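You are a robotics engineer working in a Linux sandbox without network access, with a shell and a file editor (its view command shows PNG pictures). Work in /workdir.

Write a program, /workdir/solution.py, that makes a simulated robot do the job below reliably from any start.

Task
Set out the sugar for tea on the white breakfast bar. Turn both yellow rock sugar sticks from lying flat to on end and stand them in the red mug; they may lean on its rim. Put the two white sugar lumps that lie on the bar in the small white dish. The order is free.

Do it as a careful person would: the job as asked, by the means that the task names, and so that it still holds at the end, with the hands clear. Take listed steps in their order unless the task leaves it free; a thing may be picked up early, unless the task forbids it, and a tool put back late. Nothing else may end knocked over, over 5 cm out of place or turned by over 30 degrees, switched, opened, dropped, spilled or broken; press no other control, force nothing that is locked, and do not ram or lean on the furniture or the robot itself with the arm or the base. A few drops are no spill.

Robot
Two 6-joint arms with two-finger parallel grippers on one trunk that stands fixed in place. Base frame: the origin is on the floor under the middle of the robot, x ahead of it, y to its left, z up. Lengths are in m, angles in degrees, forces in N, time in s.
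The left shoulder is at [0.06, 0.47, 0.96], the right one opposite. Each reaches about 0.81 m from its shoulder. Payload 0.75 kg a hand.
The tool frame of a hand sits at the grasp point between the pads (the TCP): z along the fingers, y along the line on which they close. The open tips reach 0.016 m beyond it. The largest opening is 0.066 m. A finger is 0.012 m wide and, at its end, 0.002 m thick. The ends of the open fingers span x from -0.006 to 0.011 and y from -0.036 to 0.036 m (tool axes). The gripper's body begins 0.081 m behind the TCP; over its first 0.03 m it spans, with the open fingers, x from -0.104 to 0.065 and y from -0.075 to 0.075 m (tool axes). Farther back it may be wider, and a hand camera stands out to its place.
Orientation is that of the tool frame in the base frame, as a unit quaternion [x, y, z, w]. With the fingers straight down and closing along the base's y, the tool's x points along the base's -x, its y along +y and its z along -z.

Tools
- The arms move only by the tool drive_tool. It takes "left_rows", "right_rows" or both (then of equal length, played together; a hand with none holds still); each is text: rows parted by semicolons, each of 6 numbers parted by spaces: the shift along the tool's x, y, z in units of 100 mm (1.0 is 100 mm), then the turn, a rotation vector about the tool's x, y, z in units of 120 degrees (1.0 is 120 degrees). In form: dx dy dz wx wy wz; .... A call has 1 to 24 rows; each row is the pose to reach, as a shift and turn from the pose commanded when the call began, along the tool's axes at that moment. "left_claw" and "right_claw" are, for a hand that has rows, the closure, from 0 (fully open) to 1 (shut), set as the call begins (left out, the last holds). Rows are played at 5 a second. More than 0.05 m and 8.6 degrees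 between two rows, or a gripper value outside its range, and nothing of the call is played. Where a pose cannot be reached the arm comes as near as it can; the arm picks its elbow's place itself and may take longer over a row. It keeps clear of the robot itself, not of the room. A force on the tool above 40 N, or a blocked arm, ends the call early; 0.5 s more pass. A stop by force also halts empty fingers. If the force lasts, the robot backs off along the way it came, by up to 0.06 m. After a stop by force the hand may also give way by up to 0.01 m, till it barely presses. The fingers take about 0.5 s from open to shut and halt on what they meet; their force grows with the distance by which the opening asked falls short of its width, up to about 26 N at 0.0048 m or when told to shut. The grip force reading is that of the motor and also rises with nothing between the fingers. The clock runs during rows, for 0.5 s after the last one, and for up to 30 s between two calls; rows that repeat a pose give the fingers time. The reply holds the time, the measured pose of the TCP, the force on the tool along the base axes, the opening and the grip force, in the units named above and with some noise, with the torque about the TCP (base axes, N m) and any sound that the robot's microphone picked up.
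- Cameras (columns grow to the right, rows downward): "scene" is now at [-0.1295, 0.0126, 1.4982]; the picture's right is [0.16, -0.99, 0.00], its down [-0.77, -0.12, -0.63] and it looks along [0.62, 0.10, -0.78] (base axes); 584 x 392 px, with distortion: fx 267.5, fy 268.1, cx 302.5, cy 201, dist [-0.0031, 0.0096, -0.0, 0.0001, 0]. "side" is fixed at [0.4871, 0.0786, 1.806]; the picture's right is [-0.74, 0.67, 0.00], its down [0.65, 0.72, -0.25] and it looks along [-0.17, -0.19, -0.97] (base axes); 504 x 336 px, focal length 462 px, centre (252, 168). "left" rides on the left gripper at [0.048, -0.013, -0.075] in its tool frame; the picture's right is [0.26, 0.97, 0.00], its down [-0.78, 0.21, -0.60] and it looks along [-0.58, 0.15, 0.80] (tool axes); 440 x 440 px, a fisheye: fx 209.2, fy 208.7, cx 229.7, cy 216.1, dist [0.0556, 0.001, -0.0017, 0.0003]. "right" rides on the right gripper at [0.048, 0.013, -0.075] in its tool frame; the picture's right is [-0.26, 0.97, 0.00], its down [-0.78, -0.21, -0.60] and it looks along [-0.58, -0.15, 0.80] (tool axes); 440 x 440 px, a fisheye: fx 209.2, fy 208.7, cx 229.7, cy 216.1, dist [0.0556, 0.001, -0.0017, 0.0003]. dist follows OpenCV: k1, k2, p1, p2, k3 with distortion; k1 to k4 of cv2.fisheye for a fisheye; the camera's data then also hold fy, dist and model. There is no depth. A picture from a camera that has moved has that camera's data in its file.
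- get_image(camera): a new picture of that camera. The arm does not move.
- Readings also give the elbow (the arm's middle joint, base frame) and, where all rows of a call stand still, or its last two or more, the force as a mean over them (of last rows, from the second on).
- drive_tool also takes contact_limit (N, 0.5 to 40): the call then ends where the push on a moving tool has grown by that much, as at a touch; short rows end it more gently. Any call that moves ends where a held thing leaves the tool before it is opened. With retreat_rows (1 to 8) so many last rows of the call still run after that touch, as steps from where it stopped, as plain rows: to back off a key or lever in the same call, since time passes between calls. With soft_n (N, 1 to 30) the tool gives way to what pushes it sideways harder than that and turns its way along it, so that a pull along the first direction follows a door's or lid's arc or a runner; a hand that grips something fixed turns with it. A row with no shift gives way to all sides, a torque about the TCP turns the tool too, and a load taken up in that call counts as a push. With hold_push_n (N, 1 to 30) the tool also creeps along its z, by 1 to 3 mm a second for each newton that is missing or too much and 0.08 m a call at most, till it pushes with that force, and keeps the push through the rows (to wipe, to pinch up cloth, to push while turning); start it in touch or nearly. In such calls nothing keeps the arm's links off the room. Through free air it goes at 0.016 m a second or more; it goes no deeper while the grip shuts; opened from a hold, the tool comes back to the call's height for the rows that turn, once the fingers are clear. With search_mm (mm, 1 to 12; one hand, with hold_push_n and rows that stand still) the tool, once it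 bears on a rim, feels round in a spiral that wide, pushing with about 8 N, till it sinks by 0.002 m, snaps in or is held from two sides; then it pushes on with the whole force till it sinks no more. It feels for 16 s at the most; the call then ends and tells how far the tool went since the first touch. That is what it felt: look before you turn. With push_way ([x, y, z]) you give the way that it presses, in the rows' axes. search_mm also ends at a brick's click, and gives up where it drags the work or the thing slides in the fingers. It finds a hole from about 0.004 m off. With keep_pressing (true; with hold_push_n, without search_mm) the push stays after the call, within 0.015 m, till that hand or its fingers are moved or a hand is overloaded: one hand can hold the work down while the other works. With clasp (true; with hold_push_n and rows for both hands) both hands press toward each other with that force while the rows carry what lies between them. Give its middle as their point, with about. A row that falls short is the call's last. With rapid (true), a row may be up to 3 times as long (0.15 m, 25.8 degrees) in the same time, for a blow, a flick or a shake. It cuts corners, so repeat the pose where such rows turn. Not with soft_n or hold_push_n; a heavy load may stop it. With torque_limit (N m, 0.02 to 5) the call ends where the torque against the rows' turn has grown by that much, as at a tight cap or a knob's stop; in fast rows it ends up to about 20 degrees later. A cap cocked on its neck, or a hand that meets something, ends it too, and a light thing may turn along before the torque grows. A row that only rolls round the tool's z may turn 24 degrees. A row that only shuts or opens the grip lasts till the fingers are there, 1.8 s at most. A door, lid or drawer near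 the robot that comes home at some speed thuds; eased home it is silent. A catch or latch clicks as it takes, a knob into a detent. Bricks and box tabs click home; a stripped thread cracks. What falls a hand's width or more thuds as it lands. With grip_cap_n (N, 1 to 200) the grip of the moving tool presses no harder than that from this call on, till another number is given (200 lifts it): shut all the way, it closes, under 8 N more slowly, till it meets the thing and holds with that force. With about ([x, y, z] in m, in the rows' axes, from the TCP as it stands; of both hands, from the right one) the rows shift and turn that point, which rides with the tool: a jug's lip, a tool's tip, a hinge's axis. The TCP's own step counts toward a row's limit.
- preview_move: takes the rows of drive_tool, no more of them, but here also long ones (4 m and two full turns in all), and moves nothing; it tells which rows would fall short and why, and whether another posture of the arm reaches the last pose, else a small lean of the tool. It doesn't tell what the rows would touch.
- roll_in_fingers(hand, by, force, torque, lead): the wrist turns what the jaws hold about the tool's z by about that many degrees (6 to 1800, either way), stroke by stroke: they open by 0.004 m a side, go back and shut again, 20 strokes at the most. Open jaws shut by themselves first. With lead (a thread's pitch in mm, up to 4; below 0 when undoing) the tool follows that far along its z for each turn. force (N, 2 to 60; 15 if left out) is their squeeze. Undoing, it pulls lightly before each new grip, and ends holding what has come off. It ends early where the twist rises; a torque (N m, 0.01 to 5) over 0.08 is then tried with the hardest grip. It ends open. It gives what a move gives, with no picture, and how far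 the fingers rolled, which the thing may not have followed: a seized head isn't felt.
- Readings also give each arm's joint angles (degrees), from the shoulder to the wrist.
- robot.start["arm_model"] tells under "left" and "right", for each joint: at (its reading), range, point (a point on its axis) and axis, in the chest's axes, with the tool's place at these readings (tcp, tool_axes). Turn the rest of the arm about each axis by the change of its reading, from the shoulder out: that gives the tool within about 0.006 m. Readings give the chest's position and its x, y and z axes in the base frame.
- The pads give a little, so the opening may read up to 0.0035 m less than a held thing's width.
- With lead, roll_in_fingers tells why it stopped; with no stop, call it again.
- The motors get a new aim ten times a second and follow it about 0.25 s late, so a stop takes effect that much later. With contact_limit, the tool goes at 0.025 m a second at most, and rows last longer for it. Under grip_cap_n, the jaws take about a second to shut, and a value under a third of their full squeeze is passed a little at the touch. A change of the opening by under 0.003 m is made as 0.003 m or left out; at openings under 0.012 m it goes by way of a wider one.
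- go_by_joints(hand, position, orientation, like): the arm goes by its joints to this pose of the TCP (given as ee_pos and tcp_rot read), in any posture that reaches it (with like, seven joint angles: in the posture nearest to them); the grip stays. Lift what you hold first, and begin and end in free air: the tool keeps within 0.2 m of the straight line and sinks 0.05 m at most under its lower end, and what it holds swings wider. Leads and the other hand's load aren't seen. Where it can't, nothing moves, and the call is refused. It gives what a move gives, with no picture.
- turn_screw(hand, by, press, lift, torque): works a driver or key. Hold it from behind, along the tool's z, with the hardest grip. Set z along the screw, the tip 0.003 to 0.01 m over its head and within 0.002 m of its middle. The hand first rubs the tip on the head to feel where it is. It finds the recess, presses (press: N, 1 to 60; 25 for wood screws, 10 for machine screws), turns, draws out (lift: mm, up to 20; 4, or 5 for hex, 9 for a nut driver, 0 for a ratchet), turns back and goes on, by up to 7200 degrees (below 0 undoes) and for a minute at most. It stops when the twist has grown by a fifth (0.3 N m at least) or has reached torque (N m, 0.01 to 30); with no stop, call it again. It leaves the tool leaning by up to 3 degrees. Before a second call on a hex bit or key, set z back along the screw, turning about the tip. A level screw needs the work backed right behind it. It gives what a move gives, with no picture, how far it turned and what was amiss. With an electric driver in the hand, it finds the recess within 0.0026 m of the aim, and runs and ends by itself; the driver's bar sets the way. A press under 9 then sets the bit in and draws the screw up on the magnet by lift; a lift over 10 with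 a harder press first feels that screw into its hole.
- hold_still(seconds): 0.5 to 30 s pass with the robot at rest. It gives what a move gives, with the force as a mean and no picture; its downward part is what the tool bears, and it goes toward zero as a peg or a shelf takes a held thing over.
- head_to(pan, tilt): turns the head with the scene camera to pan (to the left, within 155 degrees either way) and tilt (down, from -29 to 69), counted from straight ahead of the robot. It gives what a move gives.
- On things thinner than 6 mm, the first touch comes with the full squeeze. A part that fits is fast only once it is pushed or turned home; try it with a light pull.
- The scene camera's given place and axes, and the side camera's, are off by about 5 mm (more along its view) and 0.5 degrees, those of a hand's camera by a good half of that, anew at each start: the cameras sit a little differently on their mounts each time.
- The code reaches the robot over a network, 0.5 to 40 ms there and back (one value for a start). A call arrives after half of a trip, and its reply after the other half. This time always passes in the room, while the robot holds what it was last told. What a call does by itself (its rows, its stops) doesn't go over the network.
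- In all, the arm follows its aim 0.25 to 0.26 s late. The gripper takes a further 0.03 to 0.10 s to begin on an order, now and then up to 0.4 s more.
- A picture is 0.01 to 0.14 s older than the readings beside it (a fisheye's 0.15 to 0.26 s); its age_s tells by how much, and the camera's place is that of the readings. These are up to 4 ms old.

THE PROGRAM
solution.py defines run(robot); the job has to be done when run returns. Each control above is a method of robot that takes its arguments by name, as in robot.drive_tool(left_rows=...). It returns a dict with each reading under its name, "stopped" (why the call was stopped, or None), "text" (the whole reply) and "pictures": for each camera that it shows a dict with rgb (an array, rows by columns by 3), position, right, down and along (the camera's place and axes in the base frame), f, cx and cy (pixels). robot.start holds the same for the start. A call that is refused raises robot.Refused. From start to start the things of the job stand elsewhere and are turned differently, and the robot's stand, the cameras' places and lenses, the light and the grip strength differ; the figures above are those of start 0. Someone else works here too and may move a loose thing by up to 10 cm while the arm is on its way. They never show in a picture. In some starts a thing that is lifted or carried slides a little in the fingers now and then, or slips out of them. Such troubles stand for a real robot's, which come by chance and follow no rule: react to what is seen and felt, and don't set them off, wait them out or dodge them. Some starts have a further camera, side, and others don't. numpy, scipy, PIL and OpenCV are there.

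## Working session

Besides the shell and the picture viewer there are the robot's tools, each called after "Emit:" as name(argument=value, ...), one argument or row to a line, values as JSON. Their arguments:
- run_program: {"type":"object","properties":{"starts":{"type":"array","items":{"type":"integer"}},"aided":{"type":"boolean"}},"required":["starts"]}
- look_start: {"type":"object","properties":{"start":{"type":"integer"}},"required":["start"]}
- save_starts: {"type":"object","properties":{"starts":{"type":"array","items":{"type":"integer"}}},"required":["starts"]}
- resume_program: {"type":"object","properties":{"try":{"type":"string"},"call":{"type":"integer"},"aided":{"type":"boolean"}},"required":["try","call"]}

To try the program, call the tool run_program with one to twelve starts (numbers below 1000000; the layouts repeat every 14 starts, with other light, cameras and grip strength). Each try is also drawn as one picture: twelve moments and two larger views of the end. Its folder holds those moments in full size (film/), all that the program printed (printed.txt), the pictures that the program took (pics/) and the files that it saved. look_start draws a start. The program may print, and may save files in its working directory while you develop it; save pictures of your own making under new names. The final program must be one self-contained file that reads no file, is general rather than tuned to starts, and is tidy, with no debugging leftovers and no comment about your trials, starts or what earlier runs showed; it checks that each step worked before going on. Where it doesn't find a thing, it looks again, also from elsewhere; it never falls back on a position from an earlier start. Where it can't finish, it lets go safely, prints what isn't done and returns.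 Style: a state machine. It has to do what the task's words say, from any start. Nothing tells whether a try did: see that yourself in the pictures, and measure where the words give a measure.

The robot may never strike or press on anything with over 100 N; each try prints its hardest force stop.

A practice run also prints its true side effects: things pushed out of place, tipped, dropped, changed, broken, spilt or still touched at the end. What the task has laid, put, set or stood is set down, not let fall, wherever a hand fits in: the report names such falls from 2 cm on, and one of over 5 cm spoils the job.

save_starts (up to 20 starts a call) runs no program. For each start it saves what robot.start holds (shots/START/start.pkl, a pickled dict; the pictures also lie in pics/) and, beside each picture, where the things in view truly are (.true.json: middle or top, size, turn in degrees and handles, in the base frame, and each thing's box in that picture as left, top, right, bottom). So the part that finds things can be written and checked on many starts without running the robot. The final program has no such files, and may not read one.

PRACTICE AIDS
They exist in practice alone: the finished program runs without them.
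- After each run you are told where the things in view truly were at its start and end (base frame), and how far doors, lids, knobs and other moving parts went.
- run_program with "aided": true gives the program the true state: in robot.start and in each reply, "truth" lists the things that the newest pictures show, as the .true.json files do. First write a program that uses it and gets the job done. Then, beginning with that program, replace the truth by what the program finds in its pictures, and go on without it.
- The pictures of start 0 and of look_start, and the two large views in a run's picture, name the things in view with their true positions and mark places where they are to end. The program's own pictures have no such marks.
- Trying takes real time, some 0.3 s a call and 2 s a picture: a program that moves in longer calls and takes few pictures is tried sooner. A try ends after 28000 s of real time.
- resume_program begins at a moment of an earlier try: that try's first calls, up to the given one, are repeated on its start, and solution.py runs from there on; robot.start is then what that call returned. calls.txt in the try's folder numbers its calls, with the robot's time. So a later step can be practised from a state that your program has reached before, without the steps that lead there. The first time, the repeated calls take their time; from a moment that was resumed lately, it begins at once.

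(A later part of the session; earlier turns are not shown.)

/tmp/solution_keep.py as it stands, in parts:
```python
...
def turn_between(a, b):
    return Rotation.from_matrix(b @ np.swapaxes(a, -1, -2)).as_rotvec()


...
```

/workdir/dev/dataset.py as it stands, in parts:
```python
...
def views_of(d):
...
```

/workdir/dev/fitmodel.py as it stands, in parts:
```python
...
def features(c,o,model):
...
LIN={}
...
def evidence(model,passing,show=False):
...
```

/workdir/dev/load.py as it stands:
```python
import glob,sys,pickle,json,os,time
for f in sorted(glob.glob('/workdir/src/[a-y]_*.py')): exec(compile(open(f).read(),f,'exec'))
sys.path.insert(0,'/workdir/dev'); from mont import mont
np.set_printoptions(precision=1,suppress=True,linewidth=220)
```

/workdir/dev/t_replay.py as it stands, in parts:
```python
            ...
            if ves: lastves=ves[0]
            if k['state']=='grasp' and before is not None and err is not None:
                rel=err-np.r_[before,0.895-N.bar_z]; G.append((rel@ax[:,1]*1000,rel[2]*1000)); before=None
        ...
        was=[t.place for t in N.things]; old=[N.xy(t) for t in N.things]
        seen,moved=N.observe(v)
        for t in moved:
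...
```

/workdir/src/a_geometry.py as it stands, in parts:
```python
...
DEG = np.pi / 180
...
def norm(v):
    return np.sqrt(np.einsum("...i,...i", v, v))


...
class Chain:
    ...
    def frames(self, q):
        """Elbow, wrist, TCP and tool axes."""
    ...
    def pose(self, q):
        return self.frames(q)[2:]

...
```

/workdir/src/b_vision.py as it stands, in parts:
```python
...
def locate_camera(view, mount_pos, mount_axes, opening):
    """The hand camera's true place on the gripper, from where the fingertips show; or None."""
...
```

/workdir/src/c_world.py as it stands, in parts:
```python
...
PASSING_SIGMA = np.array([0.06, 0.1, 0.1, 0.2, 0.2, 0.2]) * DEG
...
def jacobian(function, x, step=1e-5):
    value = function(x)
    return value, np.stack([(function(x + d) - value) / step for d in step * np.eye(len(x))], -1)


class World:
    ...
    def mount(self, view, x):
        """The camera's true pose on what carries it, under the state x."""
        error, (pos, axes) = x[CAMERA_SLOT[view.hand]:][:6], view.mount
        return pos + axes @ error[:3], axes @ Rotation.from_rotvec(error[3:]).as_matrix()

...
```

View /tmp/m.png

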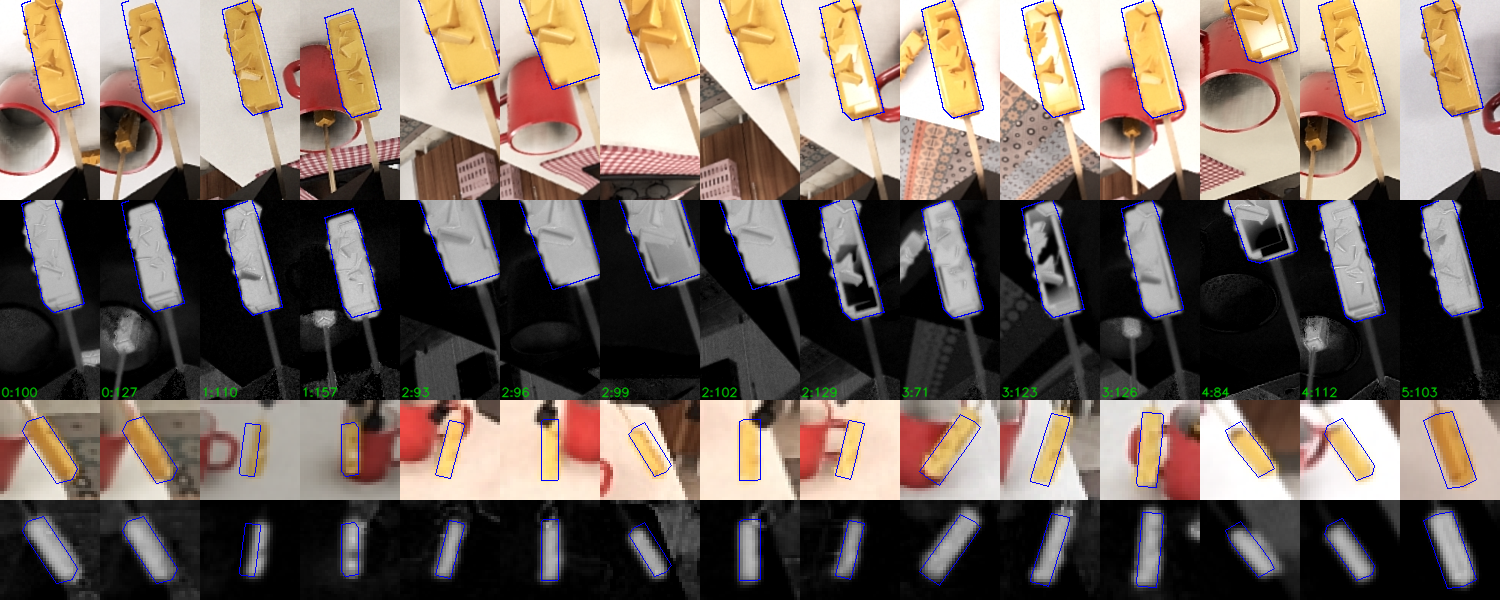

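```bash
cd /workdir; sed -e "s/            if k\['state'\]=='grasp' and before/            if kind=='stick' and err is not None: print(k['n'],k['state'],'held err',err*1000,'mug err',(lastves-N.xy(N.mug))*1000,'q',a.read\/DEG,'sd',np.sqrt(np.diag(jacobian(lambda x:(lambda p:p[0]+p[1]@hp)(a.chain.pose(a.read+N.joint_error(h,a.read,x)))-np.r_[x[THING_SLOT:THING_SLOT+2],x[BAR_SLOT]],N.x)[1]@N.cov@jacobian(lambda x:(lambda p:p[0]+p[1]@hp)(a.chain.pose(a.read+N.joint_error(h,a.read,x)))-np.r_[x[THING_SLOT:THING_SLOT+2],x[BAR_SLOT]],N.x)[1].T))*1000)\n            if k['state']=='grasp' and before/" -e "s/    seen,moved=N.observe(v)/    seen,moved=N.observe(v); print('   ',k['n'],k['state'],v.hand,[t.kind for t in seen],v.posture\/DEG if v.hand else '', 'slant %.2f'%v.slant(N.foot(N.mug)+UP*.085))/" dev/t_replay.py > /tmp/t4.py; V=1 python3 /tmp/t4.py x runs/011_start1 | tail -45
```

```text
    65 survey None ['mug', 'dish', 'lump', 'stick', 'stick']  slant 1.53
    67 inspect left ['lump', 'stick'] [ 51.3  26.4  68.8 -27.4  61.   50.1] slant 5.18
    69 grasp left ['lump', 'stick'] [ 49.1  37.4  54.6 -13.8  73.2  41.2] slant 8.29
    81 carry left ['dish'] [29.6 43.8 39.7  1.3 47.3 -2.9] slant 4.11
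    82 carry None ['mug', 'dish', 'stick', 'stick']  slant 1.53
_start1 86 lump put err [ 2.1 -1.3  1.5]
    89 confirm left [] [31.1 52.1 41.2 -0.6 38.7 -1.1] slant 283.78
    91 confirm left ['dish'] [29.6 36.2 48.7  1.3 47.7 -3.5] slant 3.41
    93 survey None ['mug', 'dish', 'stick', 'stick']  slant 1.52
    95 inspect right ['mug'] [27.2 33.7 47.4  0.3 60.8  2.1] slant 1.19
    98 inspect right ['stick', 'stick'] [  52.4   15.1   83.5  -21.5   67.7 -121.1] slant 2.09
    100 grasp right ['stick'] [  46.1   22.    82.8  -20.8   59.6 -125.3] slant 2.85
105 grasp held err [-4.4  1.   3.6] mug err [2.6 3.1] q [  46.    25.6   86.2  -22.4   53.8 -121.7] sd [1.6 0.9 1.5]
107 grasp held err [-4.  1.  4.] mug err [2.6 3.1] q [  46.    23.1   83.1  -21.1   59.4 -124.3] sd [1.6 0.9 1.5]
110 carry held err [-5.3 -1.5  5. ] mug err [2.6 3.1] q [ 30.9  38.4  37.6 -21.3  77.4  41.4] sd [1.7 1.3 1.7]
    110 carry right ['mug'] [ 30.9  38.4  37.6 -21.3  77.4  41.4] slant 1.12
    111 carry None ['mug', 'dish', 'stick']  slant 1.52
116 set_down held err [-6.9  1.2  5.5] mug err [3.6 4.1] q [ 23.3  39.9  61.7  52.9  24.8 -56.4] sd [1.8 2.5 2. ]
_start1 116 stick put err [-10.5  -2.8   4.1]
    119 confirm right [] [ 21.6  31.5  73.8  60.8  24.9 -65.1] slant 3.97
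    121 confirm right ['mug'] [ 18.   21.1  57.5  22.5  59.1 -25.7] slant 1.08
    123 survey None ['dish', 'stick']  slant 1.52
    125 inspect right ['stick'] [ 56.8  30.6  52.2 -29.5  77.4  58.9] slant 2.68
    127 grasp right ['stick'] [ 53.2  43.   44.8 -15.7  81.2  54.5] slant 7.70
132 grasp held err [-7.3  2.1  4.7] mug err [2.  3.9] q [ 51.8  46.   48.6 -15.7  74.1  54.7] sd [1.5 0.9 1.3]
134 grasp held err [-6.9  1.9  4.3] mug err [2.  3.9] q [ 51.7  46.5  40.3 -15.2  82.1  52.6] sd [1.5 0.8 1.3]
137 set_down held err [-6.5  2.   2.2] mug err [2.  3.9] q [ 56.3  36.   66.3 -20.4  82.2 103.7] sd [1.5 1.  1.2]
    141 survey None ['mug', 'dish', 'stick']  slant 1.51
    143 inspect right ['stick'] [36.7 32.6 55.3 14.7 97.2 80.5] slant 2.35
    145 grasp right [] [ 30.4  44.2  46.   28.2 101.9  74.1] slant 2.87
    147 inspect right ['stick'] [36.9 34.5 53.1 14.5 98.3 79.6] slant 2.46
_start1 147 right moved stick bar [ 27.8 -85. ] 
    149 grasp right ['stick'] [ 21.2  39.3  54.6  26.1 102.3  64.7] slant 2.67
153 grasp held err [-4.  -1.2  0.8] mug err [2.2 3.6] q [20.9 41.1 60.6 26.2 95.5 61.8] sd [1.6 1.3 1.6]
155 grasp held err [-5.  -0.9  1.6] mug err [2.2 3.6] q [ 20.9  40.6  55.5  26.2 101.5  64.7] sd [1.6 1.3 1.6]
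157 carry held err [-6.2  0.6  9.1] mug err [2.2 3.6] q [ 39.1  39.2  41.3 -21.1  60.6  33.7] sd [1.5 1.4 1.8]
    157 carry right ['mug', 'dish'] [ 39.1  39.2  41.3 -21.1  60.6  33.7] slant 1.46
    158 carry None ['dish']  slant 1.52
162 set_down held err [-8.3  1.2  2.4] mug err [-1.8  0.1] q [ 34.4  35.7  66.  -43.2  28.6  53.4] sd [1.4 0.9 0.9]
_start1 162 stick put err [-6.5  1.1  2.2]
    165 confirm right [] [ 36.1  27.7  75.9 -47.3  28.9  58.4] slant 3.21
    167 confirm right ['mug', 'dish'] [ 34.1  28.8  39.7 -15.9  71.9  23.6] slant 0.88
    169 survey None ['dish']  slant 1.52
runs/011_start1 bar -0.1 radii [0.6 0.1]
grasp y,z mean [-0.2  0.9] rms [0.6 1.8] max [0.9 3.1] | put mean [-3.8 -0.8  2.1] rms [6.3 1.7 2.5] max [10.5  2.8  4.1] moved 1
```

```bash
cd /workdir; cat dev/fitmodel.py; cat > /tmp/t5.py <<'EOF'
sys_argv=__import__('sys').argv
src=open('/workdir/dev/dataset.py').read().split("if __name__")[0]; exec(src)
for d in sys.argv[1:]:
    R={}
    for W,v,k,nxt,truth,way,arms in views_of(d):
        if v.hand and v.opening>0.064:
            c=locate_camera(v,*v.mount,v.opening); R.setdefault(v.hand,[]).append((k['n'],None if c is None else ((c-v.mount[0])*1000).round(1).tolist()))
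    for h in R: print(d[-6:],h,R[h])
EOF
python3 /tmp/t5.py runs/011_start1 runs/011_start3
```

```text
exec(open('/workdir/dev/load.py').read())
D=sum([pickle.load(open(f,'rb')) for f in sys.argv[1:]],[])
def mkchain(d):
    c=Chain.__new__(Chain); c.__dict__=d; return c
def roll_load(c,q):
    e,w,p,ax=c.frames(q); return np.cross(UP,ax[:,0])@ax[:,2]*c.sign
def features(c,o,model):
    q=o['q']; L=np.r_[0,c.load(q),roll_load(c,q)*0.05]; F=[]; S=[]
    I=np.eye(6)
    for j,s in enumerate([0.6,0.8,0.9,2.2,1.7,3.5]): F.append(I[j]); S.append(s)
    if 'flex' in model:
        for j,s in zip(range(1,5),[1,1.5,4,4]): F.append(I[j]*L[j]); S.append(s*model['flex'])
    if 'roll' in model: F.append(I[5]*L[5]); S.append(model['roll'])
    if 'lash' in model:
        for j in range(3,6): F.append(I[j]*np.tanh(L[j]/model.get('eps',0.01))); S.append(model['lash'])
    if 'way' in model:
        for j in range(6): F.append(I[j]*o['way'][j]); S.append(model['way'])
    if 'gain' in model:
        for j in range(6): F.append(I[j]*(q[j]-[0.7,0.5,1.4,0,1,0][j])); S.append(model['gain'])
    if 'harm' in model:
        for j in range(6):
            for f in(np.sin,np.cos): F.append(I[j]*f(model.get('k',1)*q[j])); S.append(model['harm'])
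    return np.array(F).T*np.array(S)*DEG
def resid(c,o,dq,shift,turn):
    pos,ax=c.pose(o['q']+dq); cp=pos+ax@(o['mount'][0]+shift); ca=ax@Rotation.from_rotvec(turn).as_matrix()@o['mount'][1]
    P=[]
    def plane(r,z):
        r=r@ca.T; return (cp+r*(z-cp[2])/r[...,2:])[...,:2]
    for kind,xy,yaw,s in o['S']:
        z=0.895+LEVELS[kind]; g=s['grain']
        if kind in RINGS:
            out=plane(s['outline'],z)-xy; r=norm(out)-RINGS[kind][1]-(0.0005 if kind=='mug' else 0)
            A=np.c_[unit(bearing(out)),np.ones(len(out))]; u=np.linalg.lstsq(A,r,rcond=None)[0]
            P+=[u[0]/(0.0005+0.3*g),u[1]/(0.0005+0.3*g),u[2]/(0.0003+0.2*g)]
        elif kind=='lump': P+=list((plane(s['centre'],z)-xy)/(0.0005+0.4*g))
        else:
            out=plane(s['outline'],z)-xy; t=out@unit(yaw); r=out@unit(yaw+np.pi/2)
            P+=list((plane(s['centre'],z)-xy)/(0.0015+0.8*g))
            if len(t)>5:
                u=np.polyfit(t-t.mean(),r,1); P+=[u[1]/(0.0006+0.3*g),u[0]/(0.7*DEG+10*g)]
    if o['cam'] is not None: P+=list((o['mount'][0]+shift-o['cam'])/0.001)
    return np.array(P)
groups={}
for o in D:
    if o['S']: groups.setdefault((o['run'],o['hand']),[]).append(o)
groups={k:v for k,v in groups.items() if len(v)>=7}
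# linearise once per group about the basic fit
LIN={}
for key,G in groups.items():
    c=mkchain(G[0]['chain']); base={'flex':1}
    def f(p): return np.r_[np.concatenate([resid(c,o,features(c,o,base)@p[:10],p[10:13]*0.003,np.zeros(3)) for o in G]),p]
    p=least_squares(f,np.zeros(13),loss='soft_l1').x
    L=[]
    for o in G:
        x0=np.r_[features(c,o,base)@p[:10],p[10:13]*0.003,np.zeros(3)]
        r,J=jacobian(lambda x:resid(c,o,x[:6],x[6:9],x[9:]),x0)
        L.append((o,r-J@x0,J))
    LIN[key]=c,L
def evidence(model,passing,show=False):
    tot=0;n=0
    for key,(c,L) in LIN.items():
        A=np.concatenate([np.c_[J[:,:6]@features(c,o,model),J[:,6:9]*0.003,J[:,9:]*model.get('cam',0)*DEG] for o,r,J in L]); r=np.concatenate([r for o,r,J in L])
        K=A@A.T+np.eye(len(r)); i=0
        for o,rr,J in L:
            B=J[:,:6]*PASSING_SIGMA*passing; K[i:i+len(rr),i:i+len(rr)]+=B@B.T; i+=len(rr)
        a=np.linalg.solve(K,r); tot+=0.5*r@a+0.5*np.linalg.slogdet(K)[1]; n+=len(r)
        if show: print(key,len(L),'chi2/n %.2f'%(r@a/len(r)),(-A.T@a))
    return tot
if __name__=='__main__':
  for m in [{},{'flex':1},{'flex':2},{'flex':1,'cam':0.3},{'flex':1,'cam':1},{'flex':1,'roll':10},{'flex':1,'lash':0.3},{'flex':1,'lash':0.7},{'lash':0.7},{'flex':1,'lash':0.5,'eps':0.001},{'flex':1,'lash':0.5,'eps':0.03},{'flex':1,'way':0.15},{'flex':1,'way':0.4},{'flex':1,'gain':0.3},{'flex':1,'gain':1},{'flex':1,'harm':0.3},{'flex':1,'harm':0.3,'k':2}]:
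    print(m,['%.1f'%evidence(m,p) for p in(0,0.5,1,1.5,2.2)])
start1 left [(7, [1.5, 4.2, -3.1]), (13, [1.8, 4.6, -3.3]), (19, [1.4, 4.6, -3.1]), (25, [1.6, 4.3, -3.0]), (31, None), (37, [2.1, 4.3, -3.9]), (39, [1.4, 4.5, -2.9]), (63, None), (67, [1.9, 4.1, -3.3]), (91, None)]
start1 right [(10, [-0.4, 0.6, -5.4]), (16, None), (22, [-0.6, 0.6, -5.4]), (28, None), (34, [-0.3, 0.6, -5.5]), (95, None), (98, [-1.9, 0.6, -5.3]), (121, None), (125, [-0.4, 0.7, -5.6]), (143, [-1.2, 0.2, -4.8]), (147, [-1.3, 0.0, -5.0]), (167, None)]
start3 left [(6, [-3.7, 3.2, -0.9]), (8, [-3.9, 3.4, -0.6]), (28, None), (32, [-3.3, 3.4, -1.1]), (55, [-3.2, 3.1, -1.3])]
start3 right [(59, [0.3, 1.1, -1.3]), (61, [0.2, 0.5, -1.3]), (84, None), (89, [-0.8, 0.9, -1.9]), (111, [-1.0, 0.4, -1.7]), (137, None)]
```

```bash
cd /workdir; export OMP_NUM_THREADS=1; python3 dev/dataset.py /tmp/d1.pkl runs/011_start0 runs/011_start1 runs/011_start2 > /dev/null & python3 dev/dataset.py /tmp/d2.pkl runs/011_start3 runs/011_start4 runs/011_start5 >/dev/null; wait; cat > /tmp/t6.py <<'EOF'
src=open('/workdir/dev/fitmodel.py').read().split("if __name__")[0]; exec(src)
evidence({'flex':1,'cam':0.3},1,True)
key=[k for k in LIN if k[0].endswith('start1') and k[1]=='right'][0]
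c,L=LIN[key]; model={'flex':1,'cam':0.3}
A=np.concatenate([np.c_[J[:,:6]@features(c,o,model),J[:,6:9]*0.003,J[:,9:]*0.3*DEG] for o,r,J in L]); r=np.concatenate([r for o,r,J in L])
p=-np.linalg.solve(A.T@A+np.eye(A.shape[1]),A.T@r); i=0; e=r+A@p
for o,rr,J in L:
    dq=features(c,o,model)@p[:10]
    print(o['n'],[s[0] for s in o['S']],e[i:i+len(rr)],'tcp err',(c.pose(o['q']+dq)[0]-c.pose(o['q'])[0])*1000); i+=len(rr)
EOF
python3 /tmp/t6.py /tmp/d1.pkl /tmp/d2.pkl
```

```text
('runs/011_start0', 'left') 10 chi2/n 0.51 [-1.8  0.5 -0.9  0.8  1.   0.1  0.4 -0.4 -0.   0.2  0.3  1.3  0.7  0.8  0.7 -0. ]
('runs/011_start0', 'right') 15 chi2/n 0.41 [-1.1  0.6 -0.8  0.3  0.8 -0.3  0.3 -0.1 -0.7  0.4 -1.3  0.1 -0.2 -0.6 -0.3 -0.4]
('runs/011_start1', 'left') 16 chi2/n 0.41 [-0.   0.3  0.1  0.2 -0.6  0.3 -0.3 -0.  -0.1  0.1  0.5  1.4 -1.1 -0.5 -0.2  0.1]
('runs/011_start1', 'right') 15 chi2/n 0.67 [ 0.5 -0.5  0.6  0.3 -1.1 -1.   0.4 -0.3  1.2 -0.8 -0.3  0.1 -1.7  0.9 -1.3  0.1]
('runs/011_start2', 'left') 8 chi2/n 0.38 [-0.7  0.  -0.1  0.7 -0.1  1.1 -0.1 -0.2  0.1 -0.1  0.7 -0.8 -0.9 -0.2  0.2 -0. ]
('runs/011_start2', 'right') 22 chi2/n 0.37 [-0.8 -1.   0.5  0.9 -0.3  0.7  0.7 -0.1  0.7 -0.4  0.4 -0.3  0.7  0.1 -1.2 -0.1]
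('runs/011_start3', 'left') 10 chi2/n 1.09 [-1.   1.4 -2.   0.   1.3 -0.7  0.4 -0.8 -0.3  0.7 -1.2  1.2 -0.3  1.8  0.9 -0.4]
('runs/011_start3', 'right') 12 chi2/n 2.48 [ 4.2  0.9 -0.6 -2.6 -0.3 -0.6  0.2 -0.5 -0.2 -0.1 -0.3  0.5 -0.6  1.8 -1.2 -0.9]
('runs/011_start4', 'right') 25 chi2/n 0.80 [-4.5 -0.8  0.7  3.1 -0.   0.7  0.   0.1  0.5 -1.2  1.3 -0.2 -0.6 -0.3 -0.6  0.6]
('runs/011_start5', 'right') 18 chi2/n 0.95 [ 1.8 -0.3  0.2 -0.7 -0.9  0.7 -0.6  0.4  0.8  0.4 -0.3  0.  -0.3 -0.   0.3  0.2]
10 ['stick'] [ 0.9 -0.5  2.6  0.1 -0.4 -0.4  0.2] tcp err [1.1 5.9 3.1]
22 ['stick', 'stick'] [ 0.9  0.9 -0.4  0.4 -0.1 -2.  -0.2 -0.3  0.2] tcp err [1.9 6.6 2.7]
34 ['stick', 'mug', 'stick', 'lump'] [ 1.2  1.  -0.3  0.3 -0.1 -0.8  1.1  1.9  0.7  0.1 -0.4  0.8  0.4 -0.5 -0.4  0.3] tcp err [2.3 7.1 2.2]
95 ['mug'] [ 2.1  2.  -0.3] tcp err [1.9 7.3 3.8]
98 ['stick', 'stick'] [ 1.2  0.1  0.3  0.4  1.5  0.3 -1.7 -0.3  1.1 -0.3  0.1] tcp err [-1.3  8.1  0.9]
100 ['stick'] [ 1.9  0.8 -0.9  0.4] tcp err [-0.7  8.3  1. ]
110 ['mug'] [-0.1  1.6  1.6] tcp err [2.  8.9 1.9]
121 ['mug'] [-0.5  0.1  1.1] tcp err [2.9 4.5 4.5]
125 ['stick'] [ 1.2 -0.7 -2.4  0.1 -0.4 -0.5  0.4] tcp err [-2.   9.   0.9]
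127 ['stick'] [ 2.7 -0.5 -1.7  0.2] tcp err [-1.2  8.5  0.3]
143 ['stick'] [ 0.4 -0.6 -0.1  0.3  0.5  0.  -0.3] tcp err [ 1.2  6.5 -0.6]
147 ['stick'] [ 0.8 -1.7  0.5  0.8  0.5  0.2 -0.2] tcp err [ 1.1  6.6 -0.7]
149 ['stick'] [-0.6  0.2  1.4  0.4] tcp err [ 2.3  5.7 -1.6]
157 ['mug', 'dish'] [-1.1  2.7  1.2 -1.4 -0.8 -1.6] tcp err [-0.4  9.3  3. ]
167 ['mug', 'dish'] [-0.1  1.3 -0.4 -1.7 -0.4 -0.6] tcp err [0.9 8.4 3.7]
```

```bash
cd /workdir; export OMP_NUM_THREADS=1; cat > /tmp/t7.py <<'EOF'
src=open('/workdir/dev/fitmodel.py').read().split("if __name__")[0]
src=src.replace("groups={}","D=[o for o in D if not(o['run'].endswith('start3') and o['n']>128)]\ngroups={}")
exec(src)
def design(c,o,J,m):
    q=o['q']; F=features(c,o,m)*1
    F[:,:6]*=np.array(m.get('s',[1]*6))
    cols=[J[:,:6]@F,J[:,6:9]*0.003,J[:,9:]*m.get('cam',0.3)*DEG]
    def tw(x):
        p,a=c.pose(x); p0,a0=c.pose(q); return np.r_[p,turn_between(a0,a)]
    K=np.linalg.inv(jacobian(tw,q)[1]); ax=c.pose(q)[1]
    if 'tool' in m: cols.append(J[:,:6]@K[:,3:]@ax*m['tool']*DEG)
    if 'toolp' in m: cols.append(J[:,:6]@K[:,:3]@ax*m['toolp']*0.001)
    if 'base' in m: cols.append(J[:,:6]@K[:,:3]*m['base']*0.001)
    if 'world' in m: cols.append(J[:,:6]@K[:,3:]*m['world']*DEG)
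    if 'baser' in m: cols.append(J[:,:6]@(K[:,3:]+K[:,:3]@np.cross(np.eye(3),c.pose(q)[0]-c.shoulder).T)*m['baser']*DEG)
    if 'len' in m:
        e,w,p,_=c.frames(q); cols.append(J[:,:6]@K[:,:3]@np.array([(e-c.shoulder)/c.upper,(w-e)/c.fore,(p-w)/c.hand]).T*m['len']*0.001)
    return np.concatenate(cols,1),F
def ev(m,passing=1,show=False):
    out=[]
    for key,(c,L) in LIN.items():
        A=np.concatenate([design(c,o,J,m)[0] for o,r,J in L]); r=np.concatenate([r for o,r,J in L])
        K=A@A.T+np.eye(len(r)); i=0
        for o,rr,J in L:
            B=J[:,:6]*PASSING_SIGMA*passing; K[i:i+len(rr),i:i+len(rr)]+=B@B.T; i+=len(rr)
        a=np.linalg.solve(K,r); out.append(0.5*r@a+0.5*np.linalg.slogdet(K)[1])
        if show:
            p=-A.T@a; E=[]
            for o,rr,J in L:
                dq=design(c,o,J,m)[1]@p[:10]; p1,a1=c.pose(o['q']+dq); p0,a0=c.pose(o['q']); E.append(np.r_[(p1-p0)*1000,norm(turn_between(a0,a1))/DEG])
            print(key[0][-6:],key[1],'chi2 %.2f'%(r@a/len(r)),'deg',p[:6]*[0.6,0.8,0.9,2.2,1.7,3.5]*np.array(m.get('s',[1]*6)),p[6:],'tcp',np.mean(E,0),np.std(E,0))
    return np.array(out)
base=ev({'flex':1})
print(base.sum())
for m in [{'s':[2.5,1,1,1.5,1,1]},{'s':[2.5,1.5,1.5,1.5,1.5,1]},{'tool':1},{'tool':3},{'toolp':2},{'base':3},{'base':10},{'world':1},{'world':3},{'baser':0.3},{'len':2},
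          {'s':[2.5,1,1,1.5,1,1],'tool':0.5},{'s':[2.5,1,1,1.5,1,1],'base':3},{'s':[2.5,1,1,1.5,1,1],'world':0.5},{'s':[2.5,1,1,1.5,1,1],'len':2},{'s':[2.5,1,1,1.5,1,1],'cam':0.5},{'s':[2.5,1,1,1.5,1,1],'baser':0.3}]:
    e=ev(dict(m,flex=1))-base; print(m,'%.1f'%e.sum(),e)
ev({'flex':1,'s':[2.5,1.5,1.5,1.5,1.5,1]},1,True)
EOF
python3 /tmp/t7.py /tmp/d1.pkl /tmp/d2.pkl
```

```text
849.0874351507418
{'s': [2.5, 1, 1, 1.5, 1, 1]} -13.6 [ -0.4   0.8   1.3   1.2   0.9   0.8   0.8  -8.7 -10.   -0.3]
{'s': [2.5, 1.5, 1.5, 1.5, 1.5, 1]} -9.9 [-0.2  1.3  2.2  1.6  1.9  1.5 -1.3 -8.1 -9.3  0.5]
{'tool': 1} -5.5 [-0.7  1.8  1.   1.2  0.8  1.  -6.2 -7.2  1.   1.9]
{'tool': 3} 11.9 [ 0.9  4.1  3.1  3.2  2.5  3.1 -5.4 -6.6  3.1  4.1]
{'toolp': 2} 1.7 [ 0.4  1.3  1.   0.8  0.4  2.3 -3.1 -3.1 -0.2  1.9]
{'base': 3} -57.5 [ -2.2  -3.6   1.   -4.    0.8  -1.2  -9.2 -13.2  -7.1 -18.9]
{'base': 10} -56.8 [ -2.1  -2.5   3.7  -2.5   2.9   1.4 -11.  -22.2  -5.  -19.4]
{'world': 1} -10.1 [  0.5   2.4   1.1   2.1   0.8   2.  -10.2  -7.9   2.1  -2.9]
{'world': 3} 6.9 [  2.5   5.2   3.5   5.    2.9   4.6 -10.5  -8.    5.1  -3.3]
{'baser': 0.3} -21.7 [ -0.3   0.5  -0.    0.2   0.2  -0.2  -1.5  -4.   -6.4 -10.1]
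{'len': 2} -14.1 [-0.4 -1.7  0.5 -0.3  0.5 -0.6 -7.  -6.5  0.5  0.7]
{'s': [2.5, 1, 1, 1.5, 1, 1], 'tool': 0.5} -19.9 [ -1.    1.6   1.6   1.6   1.1   1.1  -3.5 -13.5  -9.4   0.6]
{'s': [2.5, 1, 1, 1.5, 1, 1], 'base': 3} -62.5 [ -1.9  -2.5   2.3  -2.8   1.7  -0.5  -8.1 -17.7 -14.8 -18.2]
{'s': [2.5, 1, 1, 1.5, 1, 1], 'world': 0.5} -22.9 [ -0.5   1.9   1.6   2.1   1.2   1.7  -5.5 -14.1  -8.9  -2.5]
{'s': [2.5, 1, 1, 1.5, 1, 1], 'len': 2} -26.9 [ -0.8  -1.    1.8   0.9   1.5   0.2  -6.  -14.5  -9.3   0.4]
{'s': [2.5, 1, 1, 1.5, 1, 1], 'cam': 0.5} -14.6 [ -0.6   1.4   1.6   1.1   1.1   1.2  -0.9 -10.6  -9.4   0.6]
{'s': [2.5, 1, 1, 1.5, 1, 1], 'baser': 0.3} -30.6 [ -0.6   1.3   1.2   1.3   1.1   0.6  -0.6 -10.6 -14.  -10.3]
start0 left chi2 0.44 deg [-1.2  0.6 -1.1  1.9  2.   0.2] [ 0.3 -0.2 -0.   0.1  0.3  1.2  0.7  0.7  0.6  0.1] tcp [ 2.5  4.8 -2.2  2.7] [1.4 0.5 0.9 0.1]
start0 right chi2 0.40 deg [-0.7  0.6 -0.9  0.8  1.4 -1.1] [ 0.2  0.1 -0.7  0.4 -1.3  0.1 -0.2 -0.5 -0.3 -0.4] tcp [ 1.  -3.6 -1.4  1.5] [0.8 0.8 0.9 0.1]
start1 left chi2 0.40 deg [-0.   0.2  0.2  0.3 -1.   1.2] [-0.4 -0.1 -0.1  0.1  0.5  1.4 -1.1 -0.5 -0.2  0.1] tcp [ 1.3 -2.2  0.2  1.6] [0.3 0.6 0.8 0.1]
start1 right chi2 0.66 deg [ 0.3 -0.6  0.7  0.7 -2.  -3.4] [ 0.5 -0.4  1.1 -0.8 -0.3  0.1 -1.7  0.9 -1.3  0.1] tcp [0.6 7.  1.7 4. ] [1.5 1.3 1.7 0.1]
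start2 left chi2 0.36 deg [-0.5  0.  -0.1  1.6 -0.1  3.7] [-0.1 -0.1  0.1 -0.1  0.7 -0.8 -0.9 -0.2  0.2  0. ] tcp [ 0.4 -0.8  1.6  5. ] [0.6 0.8 0.3 0.2]
start2 right chi2 0.35 deg [-0.5 -0.9  0.5  1.9 -0.6  2.4] [ 0.8 -0.2  0.6 -0.4  0.4 -0.3  0.7  0.1 -1.2 -0.1] tcp [-0.7  0.6  1.7  3.9] [1.2 1.1 2.2 0.3]
start3 left chi2 0.97 deg [-0.6  1.6 -2.7  0.1  2.9 -2.2] [ 0.1 -0.5 -0.1  0.5 -1.2  1.2 -0.3  1.8  0.8 -0.3] tcp [ 4.4  4.4 -2.3  2.4] [0.5 1.1 1.1 0.1]
start3 right chi2 2.23 deg [ 2.7  0.9 -0.7 -6.2 -0.4 -1.9] [-0.1 -0.4 -0.4 -0.1 -0.3  0.5 -0.5  1.7 -1.4 -0.9] tcp [2.9 6.9 0.9 7.9] [2.5 3.2 5.1 0.7]
start4 right chi2 0.66 deg [-2.7 -0.7  0.8  6.9 -0.1  2.5] [ 0.1  0.   0.5 -1.2  1.3 -0.2 -0.6 -0.3 -0.6  0.4] tcp [-1.7 -2.6  1.7  8.8] [2.6 3.1 5.5 0.5]
start5 right chi2 0.92 deg [ 1.1 -0.3  0.3 -1.6 -1.6  2.4] [-0.6  0.3  0.7  0.4 -0.3  0.  -0.3 -0.1  0.3  0.3] tcp [-0.2  4.9  3.   2.3] [1.5 2.5 2.7 0.2]
```

```bash
cd /workdir; export OMP_NUM_THREADS=1; python3 - <<'EOF'
s=open('/tmp/t7.py').read().split("base=ev(")[0]
s=s.replace("cols.append(J[:,:6]@K[:,:3]*m['base']*0.001)","cols.append(J[:,:6]@K[:,:3]*np.array(m['base'])*0.001)")
open('dev/fit2.py','w').write(s)
EOF
cat > /tmp/t8.py <<'EOF'
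exec(open('/workdir/dev/fit2.py').read())
B={'flex':1,'s':[2.5,1,1,1.5,1,1],'base':5}
base=ev(B); print(base.sum(),base)
for m in [{'base':[5,5,0]},{'base':[5,0,5]},{'base':[0,5,5]},{'base':[0,0,5]},{'base':8},{'base':3},{'tool':0.5},{'toolp':2},{'world':0.5},{'baser':0.3},{'baser':0.6},{'len':2},{'cam':0.15},{'cam':0.5},{'flex':0},{'flex':0.5},{'flex':2},{'lash':0.3},{'way':0.1},{'gain':0.3},{'harm':0.2},{'roll':10}]:
    e=ev(dict(B,**m))-base; print(m,'%.1f'%e.sum(),e)
for p in (0,0.5,1.5): print(p,(ev(B,p)-base).sum())
ev(B,1,True)
EOF
python3 /tmp/t8.py /tmp/d1.pkl /tmp/d2.pkl
```

```text
782.8408914074188 [ 56.7  69.7  72.4  76.4  46.5  89.4  65.1  88.9 131.8  86. ]
{'base': [5, 5, 0]} 0.9 [ 0.4 -0.5 -0.4 -0.4  0.  -0.5  0.2  2.5 -0.  -0.5]
{'base': [5, 0, 5]} 13.6 [-0.8 -0.8 -0.9 -0.6 -0.6 -1.   0.4  8.7  4.8  4.3]
{'base': [0, 5, 5]} 26.9 [ 1.7  3.9 -0.8  3.6 -0.8  1.4  4.6 -0.5 -1.  14.8]
{'base': [0, 0, 5]} 42.3 [ 0.8  3.7 -1.6  4.3 -1.4  1.1  9.5  7.8  3.1 15. ]
{'base': 8} 3.9 [ 0.3  0.7  1.1  0.8  0.9  1.1 -0.3 -2.1  1.1  0.3]
{'base': 3} 3.8 [ 0.3 -0.1 -1.  -0.1 -0.7 -0.8  1.7  4.  -0.7  1.1]
{'tool': 0.5} -0.4 [ 0.3  0.9  0.4  0.6  0.2  0.4 -1.  -2.7  0.6 -0.1]
{'toolp': 2} 3.3 [ 0.6  2.   0.4 -0.9  0.3  1.9 -0.6 -2.3  1.3  0.5]
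{'world': 0.5} -0.7 [ 0.4  0.8  0.2  0.8  0.3  1.1 -1.2 -0.8 -1.3 -1. ]
{'baser': 0.3} -9.9 [ 0.1  0.4 -0.1  0.3  0.1  0.3 -0.1 -0.5 -5.4 -5. ]
{'baser': 0.6} -10.7 [ 0.5  1.1  0.2  0.6  0.5  0.9 -0.2 -1.  -5.9 -7.4]
{'len': 2} 2.5 [ 0.4  0.4  0.4 -0.1  0.3  0.7 -0.1 -1.3  1.1  0.7]
{'cam': 0.15} -0.1 [-0.1 -0.7 -0.2  0.5 -0.1  0.2  0.3  1.1 -0.6 -0.5]
{'cam': 0.5} 2.6 [ 0.3  0.8  0.3  0.1  0.2  0.5 -0.2 -0.8  0.7  0.7]
{'flex': 0} -6.3 [-0.4 -0.6 -0.7 -0.3 -0.6 -1.5 -0.5 -0.3 -1.2 -0.1]
{'flex': 0.5} -4.6 [-0.3 -0.4 -0.5 -0.3 -0.4 -1.  -0.3 -0.2 -0.8 -0.3]
{'flex': 2} 11.4 [0.8 1.1 1.2 1.1 1.  1.8 0.9 0.8 1.5 1.2]
{'lash': 0.3} 7.4 [0.5 1.1 0.2 1.1 0.2 0.8 0.4 0.7 1.4 0.9]
{'way': 0.1} 24.4 [2.5 2.3 2.6 2.3 1.6 3.3 1.5 1.5 3.5 3.2]
{'gain': 0.3} 7.5 [ 0.7  1.4  0.4  0.   0.6  2.2  0.4 -0.9  1.5  1.3]
{'harm': 0.2} 3.6 [ 0.4  0.7  0.3 -0.1  0.3  1.2  0.2 -0.5  0.8  0.3]
{'roll': 10} 0.0 [ 0.  0. -0. -0. -0.  0.  0.  0. -0.  0.]
0 -91.14983594580802
0.5 -66.4380163519732
1.5 67.74263645879107
start0 left chi2 0.35 deg [-0.7  0.3  0.1  2.1  1.5  0.4] [ 0.3  0.  -0.1  0.1  0.3  1.2  0.7  0.2  0.2  0.   1.1  0.2  0.9] tcp [-2.7  3.7 -6.1  3.1] [1.1 0.8 1.  0.1]
start0 right chi2 0.30 deg [-0.2 -0.2 -0.2  0.9  1.6 -0.7] [ 0.5 -0.1 -0.   0.3 -1.3  0.1 -0.2 -0.3 -0.  -0.2  1.2 -0.2 -0.2] tcp [-4.3 -2.3 -0.3  1.8] [0.8 1.3 1.  0.1]
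start1 left chi2 0.39 deg [-0.   0.4 -0.1  0.2 -0.9  1.3] [-0.3 -0.1 -0.3 -0.1  0.5  1.4 -1.1 -0.4 -0.3  0.1 -0.3  0.  -0.1] tcp [ 2.3 -2.4  0.8  1.7] [0.3 0.8 0.9 0. ]
start1 right chi2 0.54 deg [ 0.2  0.4  0.   0.5 -2.3 -3.3] [ 0.2 -0.4  0.2 -0.7 -0.4  0.1 -1.7  0.4 -1.2 -0.2 -1.  -0.3  0.3] tcp [ 4.5  8.1 -0.4  4.1] [1.7 1.6 2.2 0.1]
start2 left chi2 0.34 deg [-0.6  0.1  0.1  1.5 -0.3  3.7] [-0.  -0.1  0.1 -0.2  0.7 -0.8 -0.8 -0.2  0.2 -0.  -0.2 -0.3  0.6] tcp [ 1.3  0.3 -0.8  5. ] [0.7 0.9 0.2 0.2]
start2 right chi2 0.31 deg [-0.6 -0.1  0.   1.8 -0.8  2.4] [ 0.3 -0.1  0.  -0.3  0.3 -0.3  0.7 -0.1 -1.1 -0.2 -0.6 -0.2  0.3] tcp [1.9 1.3 0.4 3.9] [1.2 1.4 2.2 0.3]
start3 left chi2 0.65 deg [-0.3  0.3 -0.2 -0.1  2.6 -2. ] [ 0.1 -0.2 -0.2  0.4 -1.2  1.2 -0.4  1.  -0.2 -0.2  1.6 -0.8  0.7] tcp [-3.   7.2 -5.2  3.2] [0.4 0.8 1.5 0.1]
start3 right chi2 1.72 deg [ 1.5  0.6  0.7 -6.1 -1.1 -2.7] [-0.   0.1  0.7 -0.  -0.2  0.4 -0.5  1.1 -1.1 -0.8 -0.4  2.4  1.6] tcp [ 5.3 -3.9 -5.7  7.8] [2.8 3.  4.9 0.7]
start4 right chi2 0.56 deg [-2.3 -0.2  0.5  6.9 -0.3  2.9] [-0.2  0.4  0.3 -0.3  1.2 -0.2 -0.6 -0.3 -0.3  0.4  0.2 -0.7  0.5] tcp [-2.3  0.6 -0.6  8.8] [2.8 2.9 5.5 0.5]
start5 right chi2 0.49 deg [ 0.5  0.3 -0.3 -2.  -1.4  2. ] [-0.7 -0.2  0.4 -0.1 -0.4  0.  -0.3 -0.6 -0.   0.2 -1.5  0.8 -0.3] tcp [6.1 1.4 4.  2.7] [0.7 2.5 2.5 0.2]
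```

```bash
cd /workdir; export OMP_NUM_THREADS=1; cat > /tmp/t8.py <<'EOF'
exec(open('/workdir/dev/fit2.py').read())
B={'flex':0.3,'s':[2.5,1,1,1.5,1,1],'base':5,'baser':0.5}
P=0.1
base=ev(B,P); print(base.sum(),base)
for m in [{'base':[5,5,0]},{'base':0},{'base':8},{'base':3},{'tool':0.5},{'toolp':2},{'world':0.5},{'baser':0},{'baser':1},{'len':2},{'cam':0.15},{'cam':0.5},{'flex':0},{'flex':1},{'lash':0.1},{'lash':0.3},{'way':0.03},{'gain':0.3},{'harm':0.2},{'roll':10},
  {'s':[2.5,0.3,1,1.5,1,1]},{'s':[2.5,1,0.3,1.5,1,1]},{'s':[0,0,0,1.5,1,1],'baser':1}]:
    e=ev(dict(B,**m),P)-base; print(m,'%.1f'%e.sum(),e)
for p in (0,0.2,0.4): print(p,(ev(B,p)-base).sum())
ev(B,P,True)
EOF
python3 /tmp/t8.py /tmp/d1.pkl /tmp/d2.pkl
```

```text
644.6460164949647 [45.6 59.1 58.7 69.1 40.3 67.1 58.9 85.4 95.4 64.9]
{'base': [5, 5, 0]} -0.4 [ 0.4 -0.2 -0.5 -0.6  0.4 -1.   1.3  1.6 -1.  -1. ]
{'base': 0} 139.1 [ 5.9 15.2 -3.3 18.6 -2.   3.1 17.7 17.5 20.9 45.3]
{'base': 8} 4.3 [ 0.3  0.6  1.2  0.6  0.9  1.2 -0.5 -1.6  1.1  0.5]
{'base': 3} 4.7 [ 0.7  0.3 -1.1  0.4 -0.7 -1.1  1.9  4.1 -0.6  0.9]
{'tool': 0.5} 1.4 [ 0.4  1.1  0.8  0.5  0.4 -0.1 -2.4 -0.9  1.4  0.1]
{'toolp': 2} 7.3 [ 0.8  2.6  0.7 -1.3  0.4  2.9 -1.  -0.3  1.7  1. ]
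{'world': 0.5} 8.4 [ 0.5  1.2  0.5  1.3  0.6  1.8 -1.9  0.3  2.6  1.5]
{'baser': 0} 37.8 [ 0.4 -1.1  0.8 -0.9 -0.9  0.6  2.  -0.6 21.5 16. ]
{'baser': 1} 5.4 [ 0.9  1.1  0.9  0.7  1.   1.   0.   0.9  0.5 -1.5]
{'len': 2} 5.9 [ 0.6  0.9  0.7 -1.3  0.5  1.4 -0.  -0.9  1.9  2. ]
{'cam': 0.15} 2.7 [-0.3 -0.8 -0.5  1.9 -0.2  1.3  2.1  0.7 -1.  -0.6]
{'cam': 0.5} 3.1 [ 0.5  0.9  0.7 -0.2  0.3  0.3 -1.1 -0.2  1.   0.9]
{'flex': 0} -1.3 [-0.2 -0.1 -0.2  0.1 -0.1 -0.6 -0.1 -0.1  0.1 -0.2]
{'flex': 1} 10.9 [1.  0.8 1.1 0.7 0.8 2.3 0.8 0.6 1.3 1.5]
{'lash': 0.1} 3.8 [0.1 0.6 0.2 0.2 0.  0.6 0.1 0.2 1.1 0.7]
{'lash': 0.3} 13.6 [0.7 2.1 0.8 1.2 0.3 2.1 0.6 1.2 2.6 2. ]
{'way': 0.03} 9.1 [1.1 0.5 0.2 0.6 0.6 1.7 0.5 0.5 2.2 1.2]
{'gain': 0.3} 16.3 [ 1.7  1.3  1.1  0.4  1.2  4.3  0.6 -1.5  3.6  3.7]
{'harm': 0.2} 9.8 [ 1.   0.6  0.8 -0.1  0.7  3.   0.2 -1.1  2.4  2.2]
{'roll': 10} -0.1 [ 0.   0.  -0.  -0.  -0.   0.  -0.  -0.  -0.1  0. ]
{'s': [2.5, 0.3, 1, 1.5, 1, 1]} -2.3 [-0.3 -0.5 -0.4 -0.4 -0.4 -0.5 -0.1 -0.2  0.2  0.2]
{'s': [2.5, 1, 0.3, 1.5, 1, 1]} -1.9 [-0.6 -0.6 -0.8 -0.7 -0.6 -0.9 -0.   1.6  1.4 -0.7]
{'s': [0, 0, 0, 1.5, 1, 1], 'baser': 1} 2.6 [-0.5 -0.5 -1.  -1.  -0.5 -1.1 -0.6  4.2  4.7 -1.2]
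0 -1.5773630286920337
0.2 5.40265625600658
0.4 27.264550069357064
start0 left chi2 0.43 deg [-0.6  0.3  0.1  2.2  1.7  0.6] [ 0.  -0.1 -0.1 -0.1  0.2  1.3  0.7  0.4 -0.1 -0.   1.4  0.3  0.8  0.6 -0.4  0.1] tcp [-4.4  3.1 -5.1  3.3] [1.  0.9 1.  0.1]
start0 right chi2 0.40 deg [-0.1 -0.1 -0.3  0.8  1.8 -0.6] [ 0.4 -0.1 -0.1  0.1 -1.3  0.  -0.2 -0.4 -0.2 -0.2  1.3 -0.3 -0.5  0.2  0.1 -0. ] tcp [-5.  -1.9  1.   1.8] [0.9 1.4 1.  0.1]
start1 left chi2 0.57 deg [-0.1  0.2  0.   0.6 -1.   1.3] [-0.1  0.2  0.   0.2  0.5  1.4 -1.1 -0.4 -0.3  0.1 -0.1  0.   0.2  0.6 -0.5  0. ] tcp [ 1.6 -2.3 -0.9  1.9] [0.5 0.8 0.7 0.1]
start1 right chi2 0.70 deg [ 0.1  0.1 -0.1  0.2 -2.5 -3.3] [-0.3 -0.4 -0.1 -0.7 -0.4  0.2 -1.6  0.2 -1.7 -0.3 -1.4 -0.2  0.3 -0.4  0.5  0. ] tcp [5.1 7.  3.3 4.3] [1.5 1.8 2.5 0. ]
start2 left chi2 0.46 deg [-0.5  0.1  0.2  1.6 -0.5  3.8] [-0.1 -0.1  0.  -0.2  0.7 -0.8 -0.8  0.2  0.2  0.  -0.1 -0.1  0.8  0.3 -0.   0.1] tcp [ 0.9 -0.8 -1.4  5.1] [0.7 0.9 0.2 0.2]
start2 right chi2 0.39 deg [-0.5 -0.2 -0.1  1.9 -0.7  2.3] [ 0.2 -0.1  0.1 -0.2  0.4 -0.3  0.7 -0.1 -1.4 -0.2 -0.5 -0.3  0.   0.5  0.5 -0.1] tcp [1.  1.9 1.8 3.8] [1.  1.3 2.2 0.3]
start3 left chi2 0.95 deg [-0.   0.5 -0.5 -1.1  2.7 -1.5] [ 0.3 -0.2 -0.1  0.1 -1.2  1.2 -0.4  1.9 -0.7 -0.3  1.5 -0.7  1.3 -0.6  1.2  0. ] tcp [-2.5  6.7 -5.7  3.4] [0.5 0.9 1.4 0.1]
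start3 right chi2 1.92 deg [ 1.1  0.4  1.  -5.9 -1.6 -2.8] [-0.1  0.   0.3 -0.1 -0.2  0.4 -0.5  0.6 -1.2 -0.7 -0.7  2.4  1.2 -0.1 -0.2  0.3] tcp [ 6.9 -5.7 -4.8  7.6] [2.7 2.8 4.9 0.6]
start4 right chi2 0.61 deg [-1.9 -0.6  0.8  6.7 -0.3  2.9] [-0.6 -0.2 -0.2 -0.7  1.2 -0.1 -0.5  0.2 -0.3  0.1  0.4 -0.9  0.2  1.   0.9 -0.4] tcp [-4.9  2.8  1.7  8.5] [2.9 2.7 5.5 0.5]
start5 right chi2 0.50 deg [ 0.5 -0.6 -0.3 -2.3 -1.5  2.1] [-0.4 -0.3  0.2 -0.2 -0.5  0.  -0.3 -0.7  0.1  0.  -1.4  0.8 -0.1  1.   2.2  0.1] tcp [5.7 0.6 8.2 3.3] [0.7 2.6 3.3 0.2]
```

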